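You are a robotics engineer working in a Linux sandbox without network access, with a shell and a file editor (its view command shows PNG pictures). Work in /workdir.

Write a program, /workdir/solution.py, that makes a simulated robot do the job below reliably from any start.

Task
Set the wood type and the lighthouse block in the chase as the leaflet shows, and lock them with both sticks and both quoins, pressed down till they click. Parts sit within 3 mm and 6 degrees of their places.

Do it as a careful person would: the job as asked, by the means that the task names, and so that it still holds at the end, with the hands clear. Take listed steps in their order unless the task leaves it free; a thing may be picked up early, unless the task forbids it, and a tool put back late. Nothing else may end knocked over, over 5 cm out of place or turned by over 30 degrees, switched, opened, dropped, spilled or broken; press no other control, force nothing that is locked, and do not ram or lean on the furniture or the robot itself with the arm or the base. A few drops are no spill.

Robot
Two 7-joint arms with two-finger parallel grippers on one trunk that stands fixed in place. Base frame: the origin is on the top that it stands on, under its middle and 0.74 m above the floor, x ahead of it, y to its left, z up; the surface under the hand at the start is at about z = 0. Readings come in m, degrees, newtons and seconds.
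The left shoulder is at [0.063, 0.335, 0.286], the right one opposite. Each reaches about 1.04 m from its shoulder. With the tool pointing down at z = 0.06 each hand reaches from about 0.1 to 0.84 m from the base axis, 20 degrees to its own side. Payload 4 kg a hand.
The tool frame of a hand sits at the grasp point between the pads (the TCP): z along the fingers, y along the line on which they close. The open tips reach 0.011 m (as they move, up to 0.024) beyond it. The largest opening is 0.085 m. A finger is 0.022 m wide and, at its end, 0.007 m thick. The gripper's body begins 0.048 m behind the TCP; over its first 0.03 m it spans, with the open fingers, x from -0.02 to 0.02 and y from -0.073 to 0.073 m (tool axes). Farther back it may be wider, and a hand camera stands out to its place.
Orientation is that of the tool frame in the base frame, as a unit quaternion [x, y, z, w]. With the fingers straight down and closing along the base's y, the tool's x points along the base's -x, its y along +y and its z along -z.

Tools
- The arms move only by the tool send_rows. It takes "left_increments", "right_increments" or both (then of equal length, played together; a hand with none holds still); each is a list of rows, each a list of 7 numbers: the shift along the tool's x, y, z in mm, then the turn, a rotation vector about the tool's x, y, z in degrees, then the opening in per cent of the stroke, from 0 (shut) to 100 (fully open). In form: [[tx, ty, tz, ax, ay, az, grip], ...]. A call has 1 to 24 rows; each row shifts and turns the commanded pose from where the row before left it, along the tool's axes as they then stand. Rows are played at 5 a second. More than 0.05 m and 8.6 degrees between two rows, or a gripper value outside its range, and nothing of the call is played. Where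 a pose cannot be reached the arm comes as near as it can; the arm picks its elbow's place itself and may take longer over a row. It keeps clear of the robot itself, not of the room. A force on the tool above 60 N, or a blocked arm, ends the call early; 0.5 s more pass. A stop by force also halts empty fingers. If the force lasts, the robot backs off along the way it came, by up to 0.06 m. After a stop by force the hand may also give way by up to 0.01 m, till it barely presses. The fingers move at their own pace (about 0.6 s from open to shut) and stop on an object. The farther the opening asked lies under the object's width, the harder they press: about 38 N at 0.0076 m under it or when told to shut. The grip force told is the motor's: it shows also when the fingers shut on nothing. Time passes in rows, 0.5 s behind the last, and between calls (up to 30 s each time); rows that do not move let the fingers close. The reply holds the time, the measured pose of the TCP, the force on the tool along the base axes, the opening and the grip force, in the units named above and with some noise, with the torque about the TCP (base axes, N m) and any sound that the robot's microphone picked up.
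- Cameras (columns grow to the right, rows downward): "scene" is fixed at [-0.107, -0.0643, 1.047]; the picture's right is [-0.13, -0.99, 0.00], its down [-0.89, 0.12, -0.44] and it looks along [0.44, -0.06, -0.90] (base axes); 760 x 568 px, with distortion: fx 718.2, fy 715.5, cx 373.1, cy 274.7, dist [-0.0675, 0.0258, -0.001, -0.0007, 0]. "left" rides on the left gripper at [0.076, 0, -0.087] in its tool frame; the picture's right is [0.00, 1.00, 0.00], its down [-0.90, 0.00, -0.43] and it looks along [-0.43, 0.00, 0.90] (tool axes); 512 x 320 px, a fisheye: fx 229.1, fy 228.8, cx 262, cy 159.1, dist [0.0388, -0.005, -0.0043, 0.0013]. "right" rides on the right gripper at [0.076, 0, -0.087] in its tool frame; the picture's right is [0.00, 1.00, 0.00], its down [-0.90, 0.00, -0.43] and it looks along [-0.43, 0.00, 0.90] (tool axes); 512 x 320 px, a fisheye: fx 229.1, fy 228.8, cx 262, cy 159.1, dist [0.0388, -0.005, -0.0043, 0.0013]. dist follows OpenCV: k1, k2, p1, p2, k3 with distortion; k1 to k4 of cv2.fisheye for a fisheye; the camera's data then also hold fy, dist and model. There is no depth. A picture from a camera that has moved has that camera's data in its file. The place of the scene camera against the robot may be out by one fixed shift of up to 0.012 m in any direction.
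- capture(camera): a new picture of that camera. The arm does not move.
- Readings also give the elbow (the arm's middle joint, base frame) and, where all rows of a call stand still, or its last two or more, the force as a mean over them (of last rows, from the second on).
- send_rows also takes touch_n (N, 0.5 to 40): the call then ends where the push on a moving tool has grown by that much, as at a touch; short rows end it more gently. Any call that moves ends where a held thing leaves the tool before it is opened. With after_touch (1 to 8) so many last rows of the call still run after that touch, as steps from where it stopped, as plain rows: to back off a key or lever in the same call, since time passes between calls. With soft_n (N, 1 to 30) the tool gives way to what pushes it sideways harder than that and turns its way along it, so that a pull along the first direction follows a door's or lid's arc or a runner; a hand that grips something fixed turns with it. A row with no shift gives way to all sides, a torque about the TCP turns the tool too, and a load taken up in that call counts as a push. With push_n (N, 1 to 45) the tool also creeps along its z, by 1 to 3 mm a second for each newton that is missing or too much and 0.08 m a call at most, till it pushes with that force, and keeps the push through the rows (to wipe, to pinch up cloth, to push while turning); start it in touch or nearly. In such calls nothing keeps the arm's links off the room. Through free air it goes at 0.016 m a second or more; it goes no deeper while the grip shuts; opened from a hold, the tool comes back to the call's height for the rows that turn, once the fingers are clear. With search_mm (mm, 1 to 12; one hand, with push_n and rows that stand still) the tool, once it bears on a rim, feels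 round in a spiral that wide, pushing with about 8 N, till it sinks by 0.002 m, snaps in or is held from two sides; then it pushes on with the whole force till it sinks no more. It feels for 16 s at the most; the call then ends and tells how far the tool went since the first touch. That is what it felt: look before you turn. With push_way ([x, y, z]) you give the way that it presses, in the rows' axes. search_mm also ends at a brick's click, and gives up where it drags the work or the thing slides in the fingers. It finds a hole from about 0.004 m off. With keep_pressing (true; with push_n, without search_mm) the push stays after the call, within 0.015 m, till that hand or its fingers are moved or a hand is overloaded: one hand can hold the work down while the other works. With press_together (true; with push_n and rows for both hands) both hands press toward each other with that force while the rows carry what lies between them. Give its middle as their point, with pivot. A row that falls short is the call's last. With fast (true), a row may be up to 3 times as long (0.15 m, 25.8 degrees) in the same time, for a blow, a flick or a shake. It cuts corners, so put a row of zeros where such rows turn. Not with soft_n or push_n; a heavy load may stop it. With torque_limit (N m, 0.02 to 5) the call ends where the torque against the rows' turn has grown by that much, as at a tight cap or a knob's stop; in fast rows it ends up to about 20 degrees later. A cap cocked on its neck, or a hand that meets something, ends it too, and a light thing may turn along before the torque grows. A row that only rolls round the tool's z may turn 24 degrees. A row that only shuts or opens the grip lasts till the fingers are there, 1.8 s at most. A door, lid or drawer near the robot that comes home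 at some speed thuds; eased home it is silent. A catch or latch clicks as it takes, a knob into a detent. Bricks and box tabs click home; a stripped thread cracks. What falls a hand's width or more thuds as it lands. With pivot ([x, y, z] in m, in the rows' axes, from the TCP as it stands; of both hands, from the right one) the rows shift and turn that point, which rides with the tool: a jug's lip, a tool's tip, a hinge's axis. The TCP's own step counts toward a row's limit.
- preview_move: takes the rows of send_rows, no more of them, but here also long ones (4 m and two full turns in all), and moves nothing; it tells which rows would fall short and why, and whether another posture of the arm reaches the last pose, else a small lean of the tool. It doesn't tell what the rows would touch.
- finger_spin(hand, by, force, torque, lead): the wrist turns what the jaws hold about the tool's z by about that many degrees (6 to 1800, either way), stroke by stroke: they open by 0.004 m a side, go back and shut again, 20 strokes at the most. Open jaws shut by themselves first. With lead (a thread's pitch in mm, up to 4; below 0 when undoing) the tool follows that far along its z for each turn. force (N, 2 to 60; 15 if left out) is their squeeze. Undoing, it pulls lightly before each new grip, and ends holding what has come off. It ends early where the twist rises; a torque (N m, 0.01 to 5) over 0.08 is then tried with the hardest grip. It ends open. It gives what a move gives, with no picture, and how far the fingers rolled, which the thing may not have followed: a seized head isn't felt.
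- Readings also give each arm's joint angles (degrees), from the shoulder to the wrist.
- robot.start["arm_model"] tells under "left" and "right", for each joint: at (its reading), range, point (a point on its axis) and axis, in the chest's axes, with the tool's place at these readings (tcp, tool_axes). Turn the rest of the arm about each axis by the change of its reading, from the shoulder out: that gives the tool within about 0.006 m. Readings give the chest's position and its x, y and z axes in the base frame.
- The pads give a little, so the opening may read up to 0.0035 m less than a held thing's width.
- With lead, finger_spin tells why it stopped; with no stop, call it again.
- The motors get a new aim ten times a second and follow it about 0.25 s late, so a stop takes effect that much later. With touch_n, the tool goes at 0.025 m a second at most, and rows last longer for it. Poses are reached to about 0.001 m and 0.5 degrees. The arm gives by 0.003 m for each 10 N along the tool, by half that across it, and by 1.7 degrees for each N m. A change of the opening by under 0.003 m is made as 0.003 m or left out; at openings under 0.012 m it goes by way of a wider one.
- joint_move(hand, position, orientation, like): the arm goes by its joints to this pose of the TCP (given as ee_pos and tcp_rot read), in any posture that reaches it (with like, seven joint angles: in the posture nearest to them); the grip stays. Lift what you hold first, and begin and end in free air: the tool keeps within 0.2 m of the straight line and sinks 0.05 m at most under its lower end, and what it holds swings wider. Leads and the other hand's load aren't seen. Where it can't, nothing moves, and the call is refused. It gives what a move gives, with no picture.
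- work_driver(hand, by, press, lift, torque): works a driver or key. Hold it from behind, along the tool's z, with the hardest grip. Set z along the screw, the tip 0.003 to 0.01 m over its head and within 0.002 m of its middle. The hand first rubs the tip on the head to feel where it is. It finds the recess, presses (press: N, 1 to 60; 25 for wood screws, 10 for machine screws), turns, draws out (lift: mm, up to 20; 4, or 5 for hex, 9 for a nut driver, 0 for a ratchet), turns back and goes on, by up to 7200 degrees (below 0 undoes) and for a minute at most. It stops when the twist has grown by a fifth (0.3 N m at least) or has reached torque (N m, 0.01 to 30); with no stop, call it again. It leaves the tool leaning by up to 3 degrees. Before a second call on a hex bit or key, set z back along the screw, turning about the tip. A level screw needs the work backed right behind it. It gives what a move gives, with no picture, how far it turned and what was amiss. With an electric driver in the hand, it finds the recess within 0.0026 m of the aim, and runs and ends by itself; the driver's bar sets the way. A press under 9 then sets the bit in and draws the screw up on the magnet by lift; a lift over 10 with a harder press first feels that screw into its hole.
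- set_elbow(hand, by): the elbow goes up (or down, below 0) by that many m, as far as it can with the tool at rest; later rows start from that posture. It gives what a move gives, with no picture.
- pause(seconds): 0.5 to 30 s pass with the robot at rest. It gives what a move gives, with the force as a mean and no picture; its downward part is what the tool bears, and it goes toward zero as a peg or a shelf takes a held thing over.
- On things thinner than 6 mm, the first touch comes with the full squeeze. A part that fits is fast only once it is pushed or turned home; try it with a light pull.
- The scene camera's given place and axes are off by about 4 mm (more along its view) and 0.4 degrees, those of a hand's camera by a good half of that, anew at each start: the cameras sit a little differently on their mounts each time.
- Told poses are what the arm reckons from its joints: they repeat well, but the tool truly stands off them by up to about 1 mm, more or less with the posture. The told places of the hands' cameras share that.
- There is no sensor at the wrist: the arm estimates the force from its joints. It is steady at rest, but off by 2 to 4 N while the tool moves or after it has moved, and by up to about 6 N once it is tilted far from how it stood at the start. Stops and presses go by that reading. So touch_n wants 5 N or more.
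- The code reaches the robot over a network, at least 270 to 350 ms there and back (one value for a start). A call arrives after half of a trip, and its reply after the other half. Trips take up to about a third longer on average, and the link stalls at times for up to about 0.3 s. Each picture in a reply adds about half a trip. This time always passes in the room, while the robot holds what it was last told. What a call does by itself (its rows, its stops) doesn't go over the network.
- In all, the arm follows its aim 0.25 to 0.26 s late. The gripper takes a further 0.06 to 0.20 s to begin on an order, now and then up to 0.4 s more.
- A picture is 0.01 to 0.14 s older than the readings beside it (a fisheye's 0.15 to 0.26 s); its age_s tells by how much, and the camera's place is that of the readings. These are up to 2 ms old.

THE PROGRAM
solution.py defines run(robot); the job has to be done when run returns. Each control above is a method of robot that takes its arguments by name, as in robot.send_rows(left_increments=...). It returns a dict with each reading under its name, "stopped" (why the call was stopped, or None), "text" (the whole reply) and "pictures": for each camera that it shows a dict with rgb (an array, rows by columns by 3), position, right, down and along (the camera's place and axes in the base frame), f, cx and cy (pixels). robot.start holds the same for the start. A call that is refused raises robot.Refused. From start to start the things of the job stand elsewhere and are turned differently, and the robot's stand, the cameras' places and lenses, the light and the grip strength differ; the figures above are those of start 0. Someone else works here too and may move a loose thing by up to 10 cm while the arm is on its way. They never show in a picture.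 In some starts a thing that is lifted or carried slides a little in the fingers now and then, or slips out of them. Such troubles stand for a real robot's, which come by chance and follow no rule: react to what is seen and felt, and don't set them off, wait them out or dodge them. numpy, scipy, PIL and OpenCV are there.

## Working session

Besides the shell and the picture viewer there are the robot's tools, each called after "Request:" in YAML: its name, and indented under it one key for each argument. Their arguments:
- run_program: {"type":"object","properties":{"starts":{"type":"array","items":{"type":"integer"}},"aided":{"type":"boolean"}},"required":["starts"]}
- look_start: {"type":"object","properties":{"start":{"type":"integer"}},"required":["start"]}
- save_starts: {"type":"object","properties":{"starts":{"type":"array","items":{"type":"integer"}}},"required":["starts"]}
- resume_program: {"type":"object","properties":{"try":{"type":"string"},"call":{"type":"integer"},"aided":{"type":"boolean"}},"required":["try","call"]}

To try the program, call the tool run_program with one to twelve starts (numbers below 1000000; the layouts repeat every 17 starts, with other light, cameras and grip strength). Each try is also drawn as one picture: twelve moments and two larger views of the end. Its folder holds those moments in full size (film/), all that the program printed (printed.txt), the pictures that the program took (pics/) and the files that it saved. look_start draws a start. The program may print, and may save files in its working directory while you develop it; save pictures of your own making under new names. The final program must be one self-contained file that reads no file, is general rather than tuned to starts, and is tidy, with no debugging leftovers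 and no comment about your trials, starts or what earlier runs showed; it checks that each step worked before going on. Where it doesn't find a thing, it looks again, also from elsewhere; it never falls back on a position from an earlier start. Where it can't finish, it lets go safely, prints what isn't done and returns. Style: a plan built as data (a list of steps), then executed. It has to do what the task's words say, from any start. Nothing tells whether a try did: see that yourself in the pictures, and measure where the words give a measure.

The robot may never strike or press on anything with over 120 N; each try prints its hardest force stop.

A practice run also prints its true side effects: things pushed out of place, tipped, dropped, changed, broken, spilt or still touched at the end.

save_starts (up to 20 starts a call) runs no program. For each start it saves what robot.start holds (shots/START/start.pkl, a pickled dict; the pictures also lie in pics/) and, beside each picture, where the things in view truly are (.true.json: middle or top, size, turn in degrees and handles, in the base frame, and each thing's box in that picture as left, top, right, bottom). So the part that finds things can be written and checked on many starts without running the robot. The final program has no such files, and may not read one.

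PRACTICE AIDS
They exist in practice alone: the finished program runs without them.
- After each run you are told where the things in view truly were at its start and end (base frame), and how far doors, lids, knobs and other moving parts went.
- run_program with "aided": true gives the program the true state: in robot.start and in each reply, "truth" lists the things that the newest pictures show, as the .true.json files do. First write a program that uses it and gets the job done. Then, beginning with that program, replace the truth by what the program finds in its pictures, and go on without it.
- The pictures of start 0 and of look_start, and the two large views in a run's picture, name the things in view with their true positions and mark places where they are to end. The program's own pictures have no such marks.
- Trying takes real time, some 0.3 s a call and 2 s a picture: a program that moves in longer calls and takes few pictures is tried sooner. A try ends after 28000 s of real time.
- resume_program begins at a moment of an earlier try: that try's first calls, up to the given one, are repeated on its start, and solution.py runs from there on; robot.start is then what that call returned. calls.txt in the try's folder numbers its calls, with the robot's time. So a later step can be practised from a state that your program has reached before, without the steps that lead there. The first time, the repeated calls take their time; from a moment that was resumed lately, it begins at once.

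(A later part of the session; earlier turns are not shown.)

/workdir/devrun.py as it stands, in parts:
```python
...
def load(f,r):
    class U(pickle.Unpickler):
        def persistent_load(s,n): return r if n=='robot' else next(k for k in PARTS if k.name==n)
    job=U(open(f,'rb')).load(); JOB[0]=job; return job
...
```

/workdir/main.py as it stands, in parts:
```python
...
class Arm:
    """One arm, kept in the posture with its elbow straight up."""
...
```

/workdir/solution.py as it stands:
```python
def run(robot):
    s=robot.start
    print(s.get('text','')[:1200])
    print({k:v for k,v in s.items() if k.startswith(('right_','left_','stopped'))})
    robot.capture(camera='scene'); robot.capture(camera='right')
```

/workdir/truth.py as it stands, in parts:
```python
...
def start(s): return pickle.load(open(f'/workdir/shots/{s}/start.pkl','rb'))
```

Request:
resume_program:
  try: "021_start149"
  call: 269

```text
start 149: the program ran to its end; ended at 785 s after 2 calls; force stops 0; side effects: pf t is still touched; picture: runs/022_start149/film.png
truly, at the start (base frame, m): iron chase middle [0.258, -0.076, 0.01], turned 172.0 degrees; letter w block middle [0.197, 0.278, 0.021], turned 2.0 degrees; letter o block middle [0.305, 0.334, 0.021], turned -173.0 degrees; letter l block middle [0.379, 0.176, 0.021], turned 105.0 degrees; letter e block middle [0.282, 0.176, 0.021], turned 38.0 degrees; letter d block middle [0.137, 0.154, 0.016], turned 85.0 degrees; letter i block middle [0.201, 0.107, 0.019], turned -7.0 degrees; letter t block middle [0.219, 0.175, 0.021], turned 88.0 degrees; lighthouse block middle [0.25, -0.289, 0.021], turned 102.0 degrees; short stick middle [0.419, -0.443, 0.01], turned -101.0 degrees; long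 stick middle [0.175, -0.351, 0.019], turned -95.0 degrees; short quoin middle [0.206, -0.427, 0.016], turned 160.0 degrees; long quoin middle [0.282, -0.389, 0.016], turned 141.0 degrees; forme leaflet middle [0.553, -0.081, 0.133], turned -94.0 degrees; type board middle [0.277, 0.231, 0.005], turned -84.0 degrees; furniture board middle [0.264, -0.358, 0.005], turned -95.0 degrees
truly, at the end (base frame, m): iron chase middle [0.259, -0.076, 0.01], turned 172.0 degrees; letter w block middle [0.321, -0.12, 0.018], turned 172.0 degrees; letter o block middle [0.286, -0.115, 0.018], turned -8.0 degrees; letter l block middle [0.26, -0.112, 0.018], turned 172.0 degrees; letter e block middle [0.335, -0.078, 0.018], turned 172.0 degrees; letter d block middle [0.31, -0.073, 0.018], turned 172.0 degrees; letter i block middle [0.288, -0.07, 0.018], turned -8.0 degrees; letter t block middle [0.312, 0.179, 0.088], turned 180.0 degrees; lighthouse block middle [0.25, -0.289, 0.021], turned 102.0 degrees; short stick middle [0.419, -0.443, 0.01], turned -101.0 degrees; long stick middle [0.175, -0.351, 0.019], turned -95.0 degrees; short quoin middle [0.206, -0.427, 0.016], turned 160.0 degrees; long quoin middle [0.282, -0.389, 0.016], turned 141.0 degrees; type board middle [0.277, 0.231, 0.005], turned -84.0 degrees; blue t-shirt middle [0.281, 0.488, 0.032], its own corners (two of the hem, then the upper outer ends) [[0.285, 0.409, 0.001], [0.277, 0.481, 0.001], [0.379, 0.537, 0.001], [0.204, 0.433, 0.001]], the middle of its top edge [0.303, 0.572, 0.005], 21% lying open; forme leaflet middle [0.553, -0.081, 0.133], turned -94.0 degrees
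t: 783.2
left_ee_pos: [0.2002, 0.5895, 0.3102]
left_tcp_rot: [0.867, -0.498, -0.002, 0.001]
left_wrist_force: [1.4, -0.2, -0.4]
left_torque: [0.22, 0.13, 0.17]
left_grip_width: 0.054
left_finger_force: 0.1
left_joint angles: [-36.8, -1.7, 24.3, 107.6, 0.9, 74.1, 120.5]
left_elbow: [0.048, 0.3289, 0.706]
right_ee_pos: [0.2913, 0.1792, 0.0989]
right_tcp_rot: [0.866, -0.001, 0.5, 0.002]
right_wrist_force: [-1.7, -0.3, -0.5]
right_torque: [0.4, -0.02, 0.23]
right_grip_width: 0.044
right_finger_force: 31.1
right_joint angles: [102.7, 56.3, 14.2, 93.3, 61.2, 57.9, -141.0]
right_elbow: [-0.0109, 0.013, 0.518]
right joints allow a turn about the tool's z of: [0.0, -320.0]
chest position: [0.0, -0.0, 0.2859]
chest axes: [[1.0, 0.0, 0.0], [0.0, 1.0, 0.0], [0.0, 0.0, 1.0]]
stops so far: 1
stopped in row 24 (right hand): the arm was blocked (arm near the robot's body); the commanded pose is now the measured one
{'stopped': "stopped in row 24 (right hand): the arm was blocked (arm near the robot's body); the commanded pose is now the measured one", 'left_ee_pos': [0.2002, 0.5895, 0.3102], 'left_tcp_rot': [0.867, -0.498, -0.002, 0.001], 'left_wrist_force': [1.4, -0.2, -0.4], 'left_torque': [0.22, 0.13, 0.17], 'left_grip_width': 0.054, 'left_finger_force': 0.1, 'left_joint angles': [-36.8, -1.7, 24.3, 107.6, 0.9, 74.1, 120.5], 'left_elbow': [0.048, 0.3289, 0.706], 'right_ee_pos': [0.2913, 0.1792, 0.0989], 'right_tcp_rot': [0.866, -0.001, 0.5, 0.002], 'right_wrist_force': [-1.7, -0.3, -0.5], 'right_torque': [0.4, -0.02, 0.23], 'right_grip_width': 0.044, 'right_finger_force': 31.1, 'right_joint angles': [102.7, 56.3, 14.2, 93.3, 61.2, 57.9, -141.0], 'right_elbow': [-0.0109, 0.013, 0.518], 'stopped in row 24 (right hand)': "the arm was blocked (arm near the robot's body); the commanded pose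 is now the measured one"}
```

```bash
cd /workdir; cp bak021/main.py solution.py; ls runs/022_start149/pics; cat > q6.py <<'E'
import pickle,glob,numpy as np
from main import *
rows=[]
for d in sorted(glob.glob('runs/0*/log.pkl')):
    if not any(b in d for b in ('014','015','016','018','019','020')): continue
    L=pickle.load(open(d,'rb'))
    for i,(n,k,r) in enumerate(L):
        for s in('left','right'):
            if s+'_elbow' not in r or n=='capture' or s+'_increments' not in k: continue
            e=np.array(r[s+'_elbow'])*1000; R=Rotation.from_quat(r[s+'_tcp_rot']).as_matrix(); w=np.array(r[s+'_ee_pos'])*1000-310*R[:,2]
            sh=np.array([63,335 if s=='left' else -335,286.])
            t=np.linspace(0,1,15)[:,None]; P=np.r_[sh+t*(e-sh),e+t*(w-e)]
            dist=np.hypot(P[:,0]+100,P[:,1]).min()
            N=sh+np.linspace(0,1,30)[:,None]*(w-sh); nd=np.hypot(N[:,0]+100,N[:,1]).min()
            rows.append((dist,nd,d[5:-8],i,s,e.round(),w.round(),r[s+'_joint angles'][2],r.get('stopped')))
rows.sort(key=lambda r:r[0])
print(len(rows))
for r in rows[:25]: print('%.0f %.0f'%r[:2],*r[2:8],str(r[8])[:40])
D=np.array([r[:2] for r in rows])
for th in (120,140,160,180,200): print(th,(D[:,0]<th).sum(),(D[:,1]<th).sum())
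E
python q6.py
```

```text
316_scene.json
316_scene.png
317_right.json
317_right.png
22110
75 245 015_start16 157 left [-42.  48. 582.] [175. -79. 394.] 58.5 None
76 211 020_start93 514 right [-35. -39. 574.] [130. 113. 354.] -138.0 None
77 244 020_start101 160 left [-42.  51. 584.] [173. -79. 395.] 58.2 None
78 246 019_start84 209 left [-39.  49. 583.] [176. -77. 393.] 57.8 None
78 244 020_start101 163 left [-26.  26. 564.] [174. -78. 346.] 50.9 None
79 244 020_start101 162 left [-33.  42. 579.] [173. -75. 372.] 54.0 None
79 246 019_start84 212 left [-25.  25. 563.] [176. -78. 345.] 50.8 None
79 210 020_start93 515 right [-35. -45. 581.] [129. 113. 364.] -137.6 None
79 245 020_start101 165 left [-26.  29. 567.] [174. -74. 347.] 50.9 None
79 245 020_start101 166 left [-26.  29. 567.] [174. -74. 347.] 50.9 None
80 244 015_start16 159 left [-31.  40. 577.] [174. -81. 371.] 53.7 None
80 245 019_start84 211 left [-31.  40. 577.] [175. -78. 372.] 54.1 None
80 290 019_start71 633 right [-28. -35. 573.] [205. -33. 362.] 66.7 None
80 290 020_start88 604 right [-28. -36. 574.] [204. -35. 362.] 66.4 None
81 246 020_start101 164 left [-25.  31. 569.] [175. -70. 348.] 50.9 None
82 291 019_start82 289 left [-19.  14. 552.] [212.  22. 340.] 63.3 None
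82 292 014_start3 484 right [-26. -36. 574.] [206. -37. 363.] 66.9 None
82 279 015_start14 317 left [-64.  74. 597.] [199.   9. 438.] -104.0 None
82 275 015_start14 318 left [-21.  23. 562.] [216. -49. 368.] -121.5 None
82 248 019_start84 215 left [-22.  27. 566.] [178. -73. 345.] 50.5 None
82 248 019_start84 216 left [-22.  27. 566.] [178. -73. 346.] 50.5 None
83 89 015_start13 294 left [-10.  38. 581.] [ -41. -150.  332.] 4.4 None
83 249 019_start84 213 left [-21.  27. 567.] [179. -72. 346.] 50.6 None
83 291 015_start14 203 left [-18.  16. 556.] [211.  23. 340.] 62.8 None
83 89 015_start13 296 left [ -8.  44. 587.] [ -41. -150.  342.] 4.3 None
120 366 183
140 449 221
160 605 271
180 876 318
200 1216 455
```

View /workdir/runs/022_start149/pics/316_scene.png

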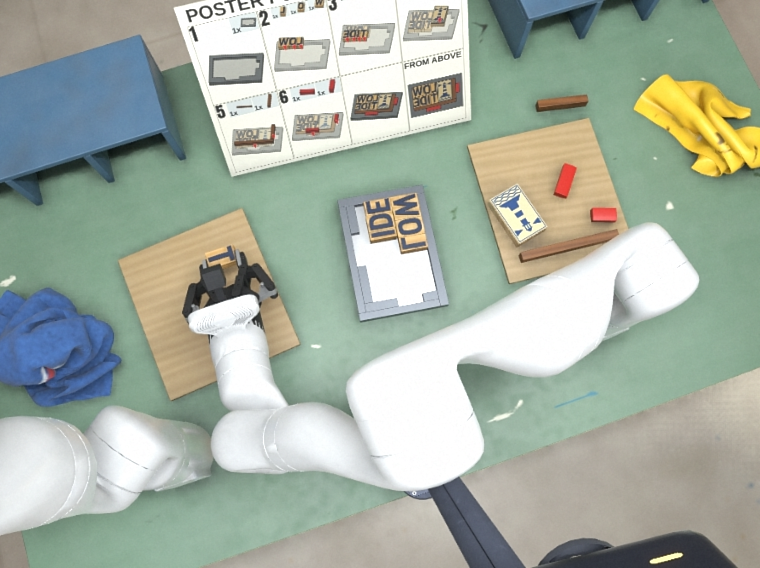

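```bash
cd /workdir; cat > q7.py <<'E'
import pickle,glob,numpy as np
from main import *
rows=[]
for d in sorted(glob.glob('runs/0*/log.pkl')):
    if not any(b in d for b in ('014','015','016','018','019','020')): continue
    L=pickle.load(open(d,'rb'))
    for i,(n,k,r) in enumerate(L):
        for s in('left','right'):
            if s+'_elbow' not in r or n=='capture' or s+'_increments' not in k: continue
            R=Rotation.from_quat(r[s+'_tcp_rot']).as_matrix(); p=np.array(r[s+'_ee_pos'])*1000; w=p-310*R[:,2]
            o=np.array([63,-335 if s=='left' else 335])
            rows.append((np.hypot(*(w[:2]-o)),d[5:-8],i,s,w.round(),p.round(),r[s+'_joint angles'][2],r.get('stopped')))
rows.sort(key=lambda r:r[0])
seen=set()
for r in rows[:80]:
    if (r[1],r[2]//15) in seen: continue
    seen.add((r[1],r[2]//15)); print('%.0f'%r[0],*r[1:7],str(r[7])[:40])
print([(r[1],r[2],r[0].round(),r[4],r[7][:60]) for r in rows if r[7] and 'touch' not in r[7] and 'left the tool' not in r[7] and "row's line" not in r[7]][:20])
E
python q7.py; python - <<'E'
import pickle; from main import *
s=pickle.load(open(sorted(__import__('glob').glob('shots/*/start.pkl'))[0],'rb'))
class R: start=s
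a=Arm(R,'right'); print(a.hand,a.upper,a.fore)
E
```

```text
98 014_start7 31 right [160. 351. 505.] [235. 378. 206.] -30.2 None
111 016_start12 155 right [170. 303. 355.] [170. 302.  45.] -10.6 None
112 019_start80 146 right [170. 302. 348.] [171. 303.  38.] -3.2 None
113 019_start76 264 right [103. 229. 345.] [178.  89.  78.] -24.2 None
113 015_start12 137 right [172. 303. 407.] [173. 304.  97.] -0.9 None
116 015_start5 42 left [ 177. -315.  382.] [ 217. -245.   83.] 13.7 None
116 020_start93 306 left [ 177. -355.  346.] [ 178. -354.   36.] -6.9 None
116 020_start90 42 left [ 177. -313.  385.] [ 218. -245.   85.] 17.8 None
117 019_start73 41 left [ 178. -313.  383.] [ 218. -244.   83.] 11.1 None
117 018_start58 192 right [175. 302. 267.] [215.  86.  48.] 0.9 None
117 016_start37 376 left [ 179. -319.  348.] [ 329. -279.   80.] -27.2 None
118 016_start41 240 right [181. 348. 215.] [316. 117.  59.] 23.6 None
118 020_start96 541 left [ 178. -362.  441.] [ 213. -361.  133.] -2.2 None
118 019_start80 299 right [181. 331. 205.] [315.  98.  50.] 38.9 None
119 019_start76 274 right [181. 349. 202.] [317. 117.  48.] 30.1 None
119 014_start7 228 right [177. 301. 266.] [215.  85.  47.] -0.4 None
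120 016_start41 156 right [178. 300. 267.] [215.  85.  47.] 2.7 None
120 019_start87 239 right [ 55. 215. 205.] [307. 123.  51.] 19.7 None
120 020_start90 271 left [ 180. -309.  208.] [316. -77.  53.] 44.3 None
120 014_start7 329 right [183. 349. 212.] [318. 117.  58.] 21.0 None
123 014_start2 416 left [ 177. -290.  352.] [ 329. -266.   83.] -34.8 None
124 020_start97 286 right [128. 230. 346.] [128. 229.  36.] 14.9 None
124 019_start84 192 right [127. 229. 334.] [304. 149.  92.] 33.0 None
125 020_start97 284 right [129. 228. 401.] [128. 228.  92.] 15.7 None
126 014_start7 79 right [187. 315. 536.] [249. 366. 236.] -28.2 None
126 020_start101 143 right [126. 226. 333.] [303. 148.  91.] 35.0 None
126 019_start84 597 right [ 45. 210. 186.] [310. 164.  32.] 16.7 None
127 020_start99 474 right [161. 255. 350.] [297. 179.  82.] -30.9 None
127 015_start14 85 right [166. 261. 401.] [168. 259.  91.] -15.0 None
127 019_start82 119 right [165. 259. 393.] [166. 260.  83.] -18.5 None
128 015_start5 186 left [ 139. -232.  400.] [ 138. -234.   90.] -18.4 None
128 020_start97 482 right [ 59. 207. 204.] [292.  73.  51.] 19.1 None
128 020_start88 120 right [168. 262. 296.] [235. 402.  27.] -27.3 None
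128 020_start88 119 right [168. 262. 295.] [235. 402.  27.] -27.3 None
128 019_start76 616 left [ 157. -248.  354.] [ 310. -274.   86.] -23.0 None
129 016_start31 84 right [169. 262. 398.] [170. 259.  88.] -13.8 None
130 016_start15 81 left [ 182. -284.  381.] [ 221. -216.   81.] 16.5 None
130 020_start99 98 right [168. 258. 393.] [169. 259.  83.] -17.3 None
131 018_start60 279 right [194. 329. 394.] [196. 330.  84.] 4.9 None
132 019_start78 457 right [195. 333. 205.] [287.  81.  49.] 9.6 None
132 014_start9 217 right [195. 327. 404.] [194. 328.  94.] -15.8 None
132 016_start41 438 left [ 192. -309.  494.] [ 335. -478.  277.] -6.6 None
[]
309.50042003202515 420.9369786559503 314.48944338403476
```

```bash
cd /workdir; cmp solution.py bak021/main.py && cmp solution.py runs/021_start149/solution.py && echo identical
```

```text
identical
```

Request:
run_program:
  starts: [138,140,143,144,146,147,150,156,166,171]

```text
start 138: the program ran to its end; ended at 1010 s after 400 calls; force stops 0; side effects: none; picture: runs/023_start138/film.png
truly, at the start (base frame, m): iron chase middle [0.292, -0.065, 0.01], turned -15.0 degrees; letter w block middle [0.197, 0.273, 0.021], turned -125.0 degrees; letter o block middle [0.234, 0.368, 0.021], turned -44.0 degrees; letter l block middle [0.357, 0.171, 0.021], turned 179.0 degrees; letter e block middle [0.284, 0.262, 0.021], turned -62.0 degrees; letter d block middle [0.186, 0.189, 0.019], turned 121.0 degrees; letter i block middle [0.456, 0.224, 0.018], turned -53.0 degrees; letter t block middle [0.277, 0.201, 0.021], turned -54.0 degrees; lighthouse block middle [0.403, -0.275, 0.021], turned 69.0 degrees; short stick middle [0.409, -0.381, 0.019], turned 119.0 degrees; long stick middle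 [0.236, -0.276, 0.019], turned -76.0 degrees; short quoin middle [0.336, -0.387, 0.016], turned 22.0 degrees; long quoin middle [0.313, -0.314, 0.016], turned 82.0 degrees; furniture board middle [0.34, -0.3, 0.005], turned -90.0 degrees; forme leaflet middle [0.604, -0.022, 0.133], turned -89.0 degrees; type board middle [0.32, 0.28, 0.005], turned -90.0 degrees
truly, at the end (base frame, m): iron chase middle [0.292, -0.065, 0.01], turned -15.0 degrees; letter w block middle [0.235, -0.013, 0.018], turned -15.0 degrees; letter o block middle [0.269, -0.022, 0.018], turned 165.0 degrees; letter l block middle [0.295, -0.029, 0.018], turned -15.0 degrees; letter e block middle [0.216, -0.054, 0.018], turned -15.0 degrees; letter d block middle [0.242, -0.061, 0.018], turned -15.0 degrees; letter i block middle [0.262, -0.066, 0.018], turned 165.0 degrees; letter t block middle [0.282, -0.071, 0.018], turned -15.0 degrees; lighthouse block middle [0.328, -0.061, 0.018], turned -15.0 degrees; short stick middle [0.362, -0.069, 0.016], turned 75.0 degrees; long stick middle [0.277, -0.1, 0.016], turned 165.0 degrees; short quoin middle [0.377, -0.073, 0.017], turned -15.0 degrees; long quoin middle [0.266, -0.113, 0.017], turned -15.0 degrees; blue t-shirt middle [0.331, 0.538, 0.032], its own corners (two of the hem, then the upper outer ends) [[0.335, 0.459, 0.001], [0.327, 0.531, 0.001], [0.429, 0.587, 0.001], [0.254, 0.483, 0.001]], the middle of its top edge [0.353, 0.622, 0.005], 21% lying open; yellow cloth middle [0.327, -0.625, 0.021], its own corners [[0.269, -0.6, 0.001], [0.299, -0.71, 0.001], [0.358, -0.715, 0.001], [0.422, -0.513, 0.002]], 27% lying open; furniture board middle [0.34, -0.3, 0.005], turned -90.0 degrees
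The forme is set and locked.

start 140: the program ran to its end; ended at 1324 s after 485 calls; force stops 0; side effects: none; picture: runs/023_start140/film.png
truly, at the start (base frame, m): iron chase middle [0.258, -0.075, 0.01], turned 150.0 degrees; letter w block middle [0.132, 0.262, 0.018], turned -78.0 degrees; letter o block middle [0.192, 0.135, 0.021], turned -126.0 degrees; letter l block middle [0.328, 0.183, 0.021], turned 31.0 degrees; letter e block middle [0.249, 0.212, 0.021], turned 8.0 degrees; letter d block middle [0.214, 0.283, 0.021], turned -30.0 degrees; letter i block middle [0.39, 0.22, 0.021], turned 170.0 degrees; letter t block middle [0.213, 0.364, 0.013], turned -139.0 degrees; lighthouse block middle [0.309, -0.276, 0.021], turned -21.0 degrees; short stick middle [0.354, -0.403, 0.019], turned -93.0 degrees; long stick middle [0.163, -0.342, 0.019], turned -108.0 degrees; short quoin middle [0.302, -0.446, 0.016], turned 77.0 degrees; long quoin middle [0.221, -0.355, 0.016], turned -71.0 degrees; forme leaflet middle [0.54, -0.04, 0.133], turned -94.0 degrees; furniture board middle [0.271, -0.354, 0.005], turned -93.0 degrees; type board middle [0.27, 0.23, 0.005], turned -90.0 degrees
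truly, at the end (base frame, m): iron chase middle [0.258, -0.075, 0.01], turned 150.0 degrees; letter w block middle [0.3, -0.14, 0.018], turned 150.0 degrees; letter o block middle [0.269, -0.122, 0.018], turned 150.0 degrees; letter l block middle [0.246, -0.109, 0.018], turned 150.0 degrees; letter e block middle [0.329, -0.106, 0.018], turned 150.0 degrees; letter d block middle [0.306, -0.093, 0.018], turned 150.0 degrees; letter i block middle [0.287, -0.082, 0.018], turned 150.0 degrees; letter t block middle [0.27, -0.072, 0.018], turned 150.0 degrees; lighthouse block middle [0.223, -0.07, 0.018], turned 150.0 degrees; short stick middle [0.192, -0.053, 0.016], turned 60.0 degrees; long stick middle [0.282, -0.045, 0.016], turned -30.0 degrees; short quoin middle [0.178, -0.045, 0.017], turned 150.0 degrees; long quoin middle [0.295, -0.036, 0.017], turned -30.0 degrees; blue t-shirt middle [0.281, 0.488, 0.032], its own corners (two of the hem, then the upper outer ends) [[0.285, 0.409, 0.001], [0.277, 0.481, 0.001], [0.379, 0.537, 0.001], [0.204, 0.433, 0.001]], the middle of its top edge [0.303, 0.572, 0.005], 21% lying open; yellow cloth middle [0.277, -0.675, 0.021], its own corners [[0.219, -0.65, 0.001], [0.249, -0.76, 0.001], [0.308, -0.765, 0.001], [0.372, -0.563, 0.002]], 27% lying open; furniture board middle [0.271, -0.354, 0.005], turned -93.0 degrees
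The forme is set and locked.

start 143: the program ran to its end; ended at 1316 s after 474 calls; force stops 0; side effects: none; picture: runs/023_start143/film.png
truly, at the start (base frame, m): iron chase middle [0.283, -0.186, 0.01], turned -98.0 degrees; letter w block middle [0.244, 0.135, 0.021], turned -107.0 degrees; letter o block middle [0.368, 0.15, 0.021], turned -103.0 degrees; letter l block middle [0.162, 0.148, 0.021], turned 109.0 degrees; letter e block middle [0.158, 0.203, 0.021], turned -161.0 degrees; letter d block middle [0.229, 0.006, 0.017], turned 104.0 degrees; letter i block middle [0.221, 0.228, 0.021], turned 122.0 degrees; letter t block middle [0.114, 0.04, 0.013], turned 1.0 degrees; lighthouse block middle [0.35, -0.388, 0.021], turned 90.0 degrees; short stick middle [0.364, -0.497, 0.019], turned -116.0 degrees; long stick middle [0.207, -0.517, 0.019], turned 108.0 degrees; short quoin middle [0.43, -0.511, 0.007], turned -177.0 degrees; long quoin middle [0.251, -0.341, 0.016], turned 173.0 degrees; forme leaflet middle [0.545, -0.176, 0.133], turned -89.0 degrees; furniture board middle [0.29, -0.45, 0.005], turned -90.0 degrees; yellow cloth middle [0.277, -0.775, 0.021], its own corners [[0.219, -0.75, 0.001], [0.249, -0.86, 0.001], [0.308, -0.865, 0.001], [0.372, -0.662, 0.002]], 27% lying open
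truly, at the end (base frame, m): iron chase middle [0.284, -0.186, 0.01], turned -98.0 degrees; letter w block middle [0.328, -0.123, 0.018], turned -98.0 degrees; letter o block middle [0.323, -0.158, 0.018], turned 82.0 degrees; letter l block middle [0.319, -0.185, 0.018], turned -98.0 degrees; letter e block middle [0.285, -0.109, 0.018], turned -98.0 degrees; letter d block middle [0.282, -0.136, 0.018], turned -98.0 degrees; letter i block middle [0.279, -0.157, 0.018], turned -98.0 degrees; letter t block middle [0.276, -0.177, 0.018], turned -98.0 degrees; lighthouse block middle [0.292, -0.221, 0.018], turned -98.0 degrees; short stick middle [0.288, -0.256, 0.016], turned 172.0 degrees; long stick middle [0.247, -0.175, 0.016], turned -98.0 degrees; short quoin middle [0.286, -0.271, 0.017], turned 82.0 degrees; long quoin middle [0.233, -0.167, 0.017], turned 82.0 degrees; furniture board middle [0.29, -0.451, 0.005], turned -90.0 degrees; yellow cloth middle [0.277, -0.775, 0.021], its own corners [[0.219, -0.75, 0.001], [0.249, -0.86, 0.001], [0.308, -0.865, 0.001], [0.372, -0.662, 0.002]], 27% lying open; blue t-shirt middle [0.281, 0.388, 0.032], its own corners (two of the hem, then the upper outer ends) [[0.285, 0.309, 0.001], [0.277, 0.381, 0.001], [0.379, 0.437, 0.001], [0.204, 0.333, 0.001]], the middle of its top edge [0.303, 0.472, 0.005], 21% lying open
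The forme is set and locked.

start 144: the program ran to its end; ended at 1371 s after 493 calls; force stops 0; side effects: none; picture: runs/023_start144/film.png
truly, at the start (base frame, m): iron chase middle [0.249, -0.078, 0.01], turned -39.0 degrees; letter w block middle [0.384, 0.192, 0.021], turned 73.0 degrees; letter o block middle [0.151, 0.317, 0.021], turned -169.0 degrees; letter l block middle [0.306, 0.171, 0.021], turned -84.0 degrees; letter e block middle [0.248, 0.162, 0.021], turned 22.0 degrees; letter d block middle [0.224, 0.234, 0.021], turned -167.0 degrees; letter i block middle [0.257, 0.321, 0.021], turned -130.0 degrees; letter t block middle [0.163, 0.203, 0.021], turned 67.0 degrees; lighthouse block middle [0.342, -0.274, 0.021], turned 43.0 degrees; short stick middle [0.395, -0.414, 0.019], turned -124.0 degrees; long stick middle [0.197, -0.354, 0.019], turned -92.0 degrees; short quoin middle [0.258, -0.448, 0.016], turned -57.0 degrees; long quoin middle [0.243, -0.32, 0.016], turned -69.0 degrees; forme leaflet middle [0.548, -0.169, 0.133], turned -88.0 degrees; furniture board middle [0.287, -0.358, 0.005], turned -92.0 degrees; type board middle [0.27, 0.23, 0.005], turned -90.0 degrees
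truly, at the end (base frame, m): iron chase middle [0.249, -0.078, 0.01], turned -39.0 degrees; letter w block middle [0.218, -0.007, 0.018], turned -39.0 degrees; letter o block middle [0.246, -0.029, 0.018], turned 141.0 degrees; letter l block middle [0.266, -0.046, 0.018], turned -39.0 degrees; letter e block middle [0.184, -0.036, 0.018], turned -39.0 degrees; letter d block middle [0.205, -0.052, 0.018], turned -39.0 degrees; letter i block middle [0.221, -0.066, 0.018], turned 141.0 degrees; letter t block middle [0.237, -0.079, 0.018], turned -39.0 degrees; lighthouse block middle [0.283, -0.088, 0.018], turned -39.0 degrees; short stick middle [0.31, -0.11, 0.016], turned -129.0 degrees; long stick middle [0.22, -0.103, 0.016], turned 141.0 degrees; short quoin middle [0.322, -0.12, 0.017], turned -39.0 degrees; long quoin middle [0.205, -0.11, 0.017], turned -39.0 degrees; blue t-shirt middle [0.281, 0.488, 0.032], its own corners (two of the hem, then the upper outer ends) [[0.285, 0.409, 0.001], [0.277, 0.481, 0.001], [0.379, 0.537, 0.001], [0.204, 0.433, 0.001]], the middle of its top edge [0.303, 0.572, 0.005], 21% lying open; yellow cloth middle [0.277, -0.675, 0.021], its own corners [[0.219, -0.65, 0.001], [0.249, -0.76, 0.001], [0.308, -0.765, 0.001], [0.372, -0.562, 0.002]], 27% lying open; furniture board middle [0.287, -0.358, 0.005], turned -92.0 degrees
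Setback: the long stick or the chase has shifted.
Setback: the left arm was stopped: stopped in row 24 (left hand): the held thing left the tool; the commanded pose is now the measured one.
The forme is set and locked.

start 146: the program ran to its end; ended at 1189 s after 455 calls; force stops 0; side effects: none; picture: runs/023_start146/film.png
truly, at the start (base frame, m): iron chase middle [0.304, -0.136, 0.01], turned 180.0 degrees; letter w block middle [0.447, 0.153, 0.018], turned 36.0 degrees; letter o block middle [0.248, 0.243, 0.021], turned -1.0 degrees; letter l block middle [0.281, 0.145, 0.021], turned -72.0 degrees; letter e block middle [0.281, 0.193, 0.021], turned -85.0 degrees; letter d block middle [0.358, 0.154, 0.021], turned 14.0 degrees; letter i block middle [0.207, 0.292, 0.021], turned -172.0 degrees; letter t block middle [0.315, 0.291, 0.021], turned 167.0 degrees; lighthouse block middle [0.4, -0.338, 0.021], turned 90.0 degrees; short stick middle [0.392, -0.446, 0.019], turned -159.0 degrees; long stick middle [0.243, -0.358, 0.019], turned -105.0 degrees; short quoin middle [0.372, -0.509, 0.016], turned -95.0 degrees; long quoin middle [0.325, -0.381, 0.016], turned 90.0 degrees; forme leaflet middle [0.608, -0.102, 0.133], turned -92.0 degrees; type board middle [0.311, 0.187, 0.005], turned -89.0 degrees; furniture board middle [0.34, -0.4, 0.005], turned -90.0 degrees
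truly, at the end (base frame, m): iron chase middle [0.304, -0.136, 0.01], turned 180.0 degrees; letter w block middle [0.372, -0.172, 0.018], turned 180.0 degrees; letter o block middle [0.337, -0.172, 0.018], turned 0.0 degrees; letter l block middle [0.31, -0.172, 0.018], turned 180.0 degrees; letter e block middle [0.38, -0.128, 0.018], turned 180.0 degrees; letter d block middle [0.354, -0.128, 0.018], turned 180.0 degrees; letter i block middle [0.333, -0.128, 0.018], turned 0.0 degrees; letter t block middle [0.312, -0.128, 0.018], turned 180.0 degrees; lighthouse block middle [0.271, -0.149, 0.018], turned 179.0 degrees; short stick middle [0.236, -0.149, 0.016], turned -91.0 degrees; long stick middle [0.31, -0.098, 0.016], turned -1.0 degrees; short quoin middle [0.22, -0.149, 0.017], turned 179.0 degrees; long quoin middle [0.317, -0.084, 0.017], turned 0.0 degrees; blue t-shirt middle [0.331, 0.438, 0.032], its own corners (two of the hem, then the upper outer ends) [[0.335, 0.359, 0.001], [0.327, 0.431, 0.001], [0.429, 0.487, 0.001], [0.254, 0.383, 0.001]], the middle of its top edge [0.353, 0.522, 0.005], 21% lying open; yellow cloth middle [0.327, -0.725, 0.021], its own corners [[0.269, -0.7, 0.001], [0.299, -0.81, 0.001], [0.358, -0.815, 0.001], [0.422, -0.613, 0.002]], 27% lying open; furniture board middle [0.34, -0.4, 0.005], turned -90.0 degrees
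Setback: the right arm was stopped: stopped in row 9 (right hand): the held thing left the tool; the commanded pose is now the measured one.
Setback: the right arm was stopped: stopped in row 8 (right hand): the held thing left the tool; the commanded pose is now the measured one.
The forme is set and locked.

start 147: the program ran to its end; ended at 1361 s after 528 calls; force stops 0; side effects: none; picture: runs/023_start147/film.png
truly, at the start (base frame, m): iron chase middle [0.3, -0.15, 0.01], turned -90.0 degrees; letter w block middle [0.238, 0.201, 0.021], turned -124.0 degrees; letter o block middle [0.182, 0.127, 0.017], turned -165.0 degrees; letter l block middle [0.245, 0.061, 0.021], turned 149.0 degrees; letter e block middle [0.339, 0.179, 0.021], turned -11.0 degrees; letter d block middle [0.343, 0.25, 0.021], turned -20.0 degrees; letter i block middle [0.396, 0.178, 0.021], turned 120.0 degrees; letter t block middle [0.394, 0.268, 0.021], turned -174.0 degrees; lighthouse block middle [0.348, -0.393, 0.021], turned -128.0 degrees; short stick middle [0.451, -0.509, 0.019], turned 119.0 degrees; long stick middle [0.214, -0.425, 0.018], turned -139.0 degrees; short quoin middle [0.326, -0.509, 0.016], turned -97.0 degrees; long quoin middle [0.413, -0.264, 0.007], turned -39.0 degrees; forme leaflet middle [0.604, -0.112, 0.133], turned -91.0 degrees; furniture board middle [0.34, -0.4, 0.005], turned -90.0 degrees; yellow cloth middle [0.327, -0.725, 0.021], its own corners [[0.269, -0.7, 0.001], [0.299, -0.81, 0.001], [0.358, -0.815, 0.001], [0.422, -0.613, 0.002]], 27% lying open
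truly, at the end (base frame, m): iron chase middle [0.3, -0.15, 0.01], turned -90.0 degrees; letter w block middle [0.336, -0.081, 0.018], turned -90.0 degrees; letter o block middle [0.336, -0.117, 0.018], turned 90.0 degrees; letter l block middle [0.335, -0.143, 0.018], turned -90.0 degrees; letter e block middle [0.292, -0.073, 0.018], turned -90.0 degrees; letter d block middle [0.292, -0.1, 0.018], turned -90.0 degrees; letter i block middle [0.292, -0.121, 0.018], turned -90.0 degrees; letter t block middle [0.291, -0.141, 0.018], turned -90.0 degrees; lighthouse block middle [0.313, -0.183, 0.018], turned -90.0 degrees; short stick middle [0.313, -0.218, 0.016], turned 180.0 degrees; long stick middle [0.262, -0.144, 0.016], turned 90.0 degrees; short quoin middle [0.313, -0.234, 0.017], turned 90.0 degrees; long quoin middle [0.247, -0.137, 0.017], turned 90.0 degrees; blue t-shirt middle [0.331, 0.438, 0.032], its own corners (two of the hem, then the upper outer ends) [[0.335, 0.359, 0.001], [0.327, 0.431, 0.001], [0.429, 0.487, 0.001], [0.254, 0.383, 0.001]], the middle of its top edge [0.353, 0.522, 0.005], 21% lying open; yellow cloth middle [0.327, -0.725, 0.021], its own corners [[0.269, -0.7, 0.001], [0.299, -0.81, 0.001], [0.358, -0.815, 0.001], [0.422, -0.613, 0.002]], 27% lying open; furniture board middle [0.34, -0.4, 0.005], turned -90.0 degrees
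Setback: the chase is not where it was.
Setback: the chase is not where it was.
Setback: the chase is not where it was.
The forme is set and locked.

start 150: the program ran to its end; ended at 1037 s after 395 calls; force stops 0; side effects: none; picture: runs/023_start150/film.png
truly, at the start (base frame, m): iron chase middle [0.234, -0.072, 0.01], turned 65.0 degrees; letter w block middle [0.407, 0.253, 0.018], turned 54.0 degrees; letter o block middle [0.168, 0.259, 0.021], turned 86.0 degrees; letter l block middle [0.33, 0.258, 0.021], turned 38.0 degrees; letter e block middle [0.377, 0.32, 0.021], turned 135.0 degrees; letter d block middle [0.181, 0.13, 0.021], turned 24.0 degrees; letter i block middle [0.351, 0.161, 0.021], turned -90.0 degrees; letter t block middle [0.252, 0.244, 0.021], turned 13.0 degrees; lighthouse block middle [0.329, -0.266, 0.021], turned 127.0 degrees; short stick middle [0.359, -0.415, 0.019], turned -36.0 degrees; long stick middle [0.2, -0.35, 0.019], turned -90.0 degrees; short quoin middle [0.247, -0.435, 0.016], turned -127.0 degrees; long quoin middle [0.262, -0.375, 0.016], turned -173.0 degrees; forme leaflet middle [0.56, -0.062, 0.133], turned -97.0 degrees; type board middle [0.268, 0.233, 0.005], turned -90.0 degrees; furniture board middle [0.29, -0.35, 0.005], turned -90.0 degrees
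truly, at the end (base frame, m): iron chase middle [0.234, -0.072, 0.01], turned 65.0 degrees; letter w block middle [0.173, -0.119, 0.018], turned 65.0 degrees; letter o block middle [0.188, -0.087, 0.018], turned 65.0 degrees; letter l block middle [0.199, -0.063, 0.018], turned 65.0 degrees; letter e block middle [0.209, -0.145, 0.018], turned 65.0 degrees; letter d block middle [0.221, -0.122, 0.018], turned 65.0 degrees; letter i block middle [0.23, -0.102, 0.018], turned -115.0 degrees; letter t block middle [0.239, -0.084, 0.018], turned 65.0 degrees; lighthouse block middle [0.236, -0.037, 0.018], turned 65.0 degrees; short stick middle [0.251, -0.005, 0.016], turned -25.0 degrees; long stick middle [0.266, -0.094, 0.016], turned -115.0 degrees; short quoin middle [0.258, 0.009, 0.017], turned -115.0 degrees; long quoin middle [0.276, -0.106, 0.017], turned 65.0 degrees; blue t-shirt middle [0.281, 0.488, 0.032], its own corners (two of the hem, then the upper outer ends) [[0.285, 0.409, 0.001], [0.277, 0.481, 0.001], [0.379, 0.537, 0.001], [0.204, 0.433, 0.001]], the middle of its top edge [0.303, 0.572, 0.005], 21% lying open; yellow cloth middle [0.277, -0.675, 0.021], its own corners [[0.219, -0.65, 0.001], [0.249, -0.76, 0.001], [0.308, -0.765, 0.001], [0.372, -0.563, 0.002]], 27% lying open; furniture board middle [0.29, -0.35, 0.005], turned -90.0 degrees
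The forme is set and locked.

start 156: the program ran to its end; ended at 1249 s after 482 calls; force stops 0; side effects: none; picture: runs/023_start156/film.png
truly, at the start (base frame, m): iron chase middle [0.291, -0.076, 0.01], turned -173.0 degrees; letter w block middle [0.417, 0.202, 0.021], turned 65.0 degrees; letter o block middle [0.27, 0.394, 0.017], turned 63.0 degrees; letter l block middle [0.342, 0.374, 0.021], turned 79.0 degrees; letter e block middle [0.232, 0.309, 0.021], turned 135.0 degrees; letter d block middle [0.426, 0.392, 0.018], turned -133.0 degrees; letter i block middle [0.248, 0.163, 0.021], turned -69.0 degrees; letter t block middle [0.208, 0.243, 0.021], turned -168.0 degrees; lighthouse block middle [0.4, -0.238, 0.021], turned 90.0 degrees; short stick middle [0.487, -0.394, 0.007], turned -104.0 degrees; long stick middle [0.238, -0.221, 0.019], turned 165.0 degrees; short quoin middle [0.297, -0.418, 0.013], turned -90.0 degrees; long quoin middle [0.316, -0.339, 0.016], turned -67.0 degrees; forme leaflet middle [0.595, 0.004, 0.133], turned -93.0 degrees; furniture board middle [0.34, -0.3, 0.005], turned -90.0 degrees; type board middle [0.312, 0.268, 0.005], turned -89.0 degrees
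truly, at the end (base frame, m): iron chase middle [0.291, -0.076, 0.01], turned -173.0 degrees; letter w block middle [0.363, -0.103, 0.018], turned -173.0 degrees; letter o block middle [0.328, -0.107, 0.018], turned -173.0 degrees; letter l block middle [0.302, -0.11, 0.018], turned -173.0 degrees; letter e block middle [0.366, -0.059, 0.018], turned -173.0 degrees; letter d block middle [0.34, -0.062, 0.018], turned -173.0 degrees; letter i block middle [0.319, -0.064, 0.018], turned 7.0 degrees; letter t block middle [0.299, -0.066, 0.018], turned -173.0 degrees; lighthouse block middle [0.26, -0.093, 0.018], turned -173.0 degrees; short stick middle [0.225, -0.097, 0.016], turned 97.0 degrees; long stick middle [0.293, -0.037, 0.016], turned -174.0 degrees; short quoin middle [0.209, -0.099, 0.017], turned 7.0 degrees; long quoin middle [0.298, -0.022, 0.017], turned -173.0 degrees; blue t-shirt middle [0.331, 0.538, 0.032], its own corners (two of the hem, then the upper outer ends) [[0.335, 0.459, 0.001], [0.327, 0.531, 0.001], [0.429, 0.587, 0.001], [0.254, 0.483, 0.001]], the middle of its top edge [0.353, 0.622, 0.005], 21% lying open; yellow cloth middle [0.327, -0.625, 0.021], its own corners [[0.269, -0.6, 0.001], [0.299, -0.71, 0.001], [0.358, -0.715, 0.001], [0.422, -0.513, 0.002]], 27% lying open; furniture board middle [0.34, -0.3, 0.005], turned -90.0 degrees
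Setback: the right arm was stopped: stopped in row 4 (right hand): the held thing left the tool; the commanded pose is now the measured one.
The forme is set and locked.

start 166: the program ran to its end; ended at 1159 s after 424 calls; force stops 0; side effects: none; picture: runs/023_start166/film.png
truly, at the start (base frame, m): iron chase middle [0.258, -0.076, 0.01], turned 172.0 degrees; letter w block middle [0.197, 0.278, 0.021], turned 2.0 degrees; letter o block middle [0.305, 0.334, 0.021], turned -173.0 degrees; letter l block middle [0.379, 0.176, 0.021], turned 105.0 degrees; letter e block middle [0.282, 0.176, 0.021], turned 38.0 degrees; letter d block middle [0.137, 0.154, 0.016], turned 85.0 degrees; letter i block middle [0.201, 0.107, 0.019], turned -7.0 degrees; letter t block middle [0.219, 0.175, 0.021], turned 88.0 degrees; lighthouse block middle [0.25, -0.289, 0.021], turned 102.0 degrees; short stick middle [0.419, -0.443, 0.01], turned -101.0 degrees; long stick middle [0.175, -0.351, 0.019], turned -95.0 degrees; short quoin middle [0.206, -0.427, 0.016], turned 160.0 degrees; long quoin middle [0.282, -0.389, 0.016], turned 141.0 degrees; forme leaflet middle [0.553, -0.081, 0.133], turned -94.0 degrees; furniture board middle [0.264, -0.358, 0.005], turned -95.0 degrees; type board middle [0.277, 0.231, 0.005], turned -84.0 degrees
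truly, at the end (base frame, m): iron chase middle [0.259, -0.076, 0.01], turned 172.0 degrees; letter w block middle [0.321, -0.12, 0.018], turned 172.0 degrees; letter o block middle [0.286, -0.115, 0.018], turned -8.0 degrees; letter l block middle [0.26, -0.111, 0.018], turned 172.0 degrees; letter e block middle [0.336, -0.078, 0.018], turned 172.0 degrees; letter d block middle [0.309, -0.074, 0.018], turned 172.0 degrees; letter i block middle [0.288, -0.071, 0.018], turned -8.0 degrees; letter t block middle [0.268, -0.068, 0.018], turned 172.0 degrees; lighthouse block middle [0.224, -0.084, 0.018], turned 172.0 degrees; short stick middle [0.189, -0.079, 0.016], turned 82.0 degrees; long stick middle [0.27, -0.039, 0.016], turned -8.0 degrees; short quoin middle [0.174, -0.077, 0.017], turned 172.0 degrees; long quoin middle [0.279, -0.025, 0.017], turned -8.0 degrees; blue t-shirt middle [0.281, 0.488, 0.032], its own corners (two of the hem, then the upper outer ends) [[0.285, 0.409, 0.001], [0.277, 0.481, 0.001], [0.379, 0.537, 0.001], [0.204, 0.433, 0.001]], the middle of its top edge [0.303, 0.572, 0.005], 21% lying open; yellow cloth middle [0.277, -0.675, 0.021], its own corners [[0.219, -0.65, 0.001], [0.249, -0.76, 0.001], [0.308, -0.765, 0.001], [0.372, -0.563, 0.002]], 27% lying open; furniture board middle [0.264, -0.358, 0.005], turned -95.0 degrees
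Setback: the right arm was stopped: stopped in row 6 (right hand): the held thing left the tool; the commanded pose is now the measured one.
The forme is set and locked.

start 171: the program ran to its end; ended at 1101 s after 425 calls; force stops 0; side effects: none; picture: runs/023_start171/film.png
truly, at the start (base frame, m): iron chase middle [0.296, -0.147, 0.01], turned 14.0 degrees; letter w block middle [0.191, 0.127, 0.019], turned 35.0 degrees; letter o block middle [0.308, 0.296, 0.021], turned 124.0 degrees; letter l block middle [0.401, 0.189, 0.021], turned -123.0 degrees; letter e block middle [0.226, 0.279, 0.021], turned -135.0 degrees; letter d block middle [0.297, 0.169, 0.021], turned -20.0 degrees; letter i block middle [0.385, 0.265, 0.021], turned -109.0 degrees; letter t block middle [0.2, 0.208, 0.021], turned -51.0 degrees; lighthouse block middle [0.416, -0.322, 0.021], turned 7.0 degrees; short stick middle [0.225, -0.327, 0.019], turned -112.0 degrees; long stick middle [0.205, -0.414, 0.018], turned 10.0 degrees; short quoin middle [0.381, -0.465, 0.016], turned 166.0 degrees; long quoin middle [0.289, -0.318, 0.016], turned 135.0 degrees; forme leaflet middle [0.596, -0.212, 0.133], turned -95.0 degrees; type board middle [0.317, 0.188, 0.005], turned -85.0 degrees; furniture board middle [0.34, -0.4, 0.005], turned -90.0 degrees
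truly, at the end (base frame, m): iron chase middle [0.296, -0.147, 0.01], turned 14.0 degrees; letter w block middle [0.221, -0.129, 0.018], turned 14.0 degrees; letter o block middle [0.255, -0.12, 0.018], turned 14.0 degrees; letter l block middle [0.281, -0.114, 0.018], turned 14.0 degrees; letter e block middle [0.223, -0.173, 0.018], turned 14.0 degrees; letter d block middle [0.249, -0.167, 0.018], turned 14.0 degrees; letter i block middle [0.27, -0.162, 0.018], turned -166.0 degrees; letter t block middle [0.289, -0.157, 0.018], turned 14.0 degrees; lighthouse block middle [0.325, -0.126, 0.018], turned 13.0 degrees; short stick middle [0.359, -0.118, 0.016], turned -77.0 degrees; long stick middle [0.298, -0.185, 0.016], turned 13.0 degrees; short quoin middle [0.374, -0.114, 0.017], turned -167.0 degrees; long quoin middle [0.295, -0.201, 0.017], turned 14.0 degrees; blue t-shirt middle [0.331, 0.438, 0.032], its own corners (two of the hem, then the upper outer ends) [[0.335, 0.359, 0.001], [0.327, 0.431, 0.001], [0.429, 0.487, 0.001], [0.254, 0.383, 0.001]], the middle of its top edge [0.353, 0.522, 0.005], 21% lying open; yellow cloth middle [0.327, -0.725, 0.021], its own corners [[0.269, -0.7, 0.001], [0.299, -0.81, 0.001], [0.358, -0.815, 0.001], [0.422, -0.612, 0.002]], 27% lying open; furniture board middle [0.34, -0.4, 0.005], turned -90.0 degrees
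Setback: the long stick does not seem to lie as it did.
The forme is set and locked.
```

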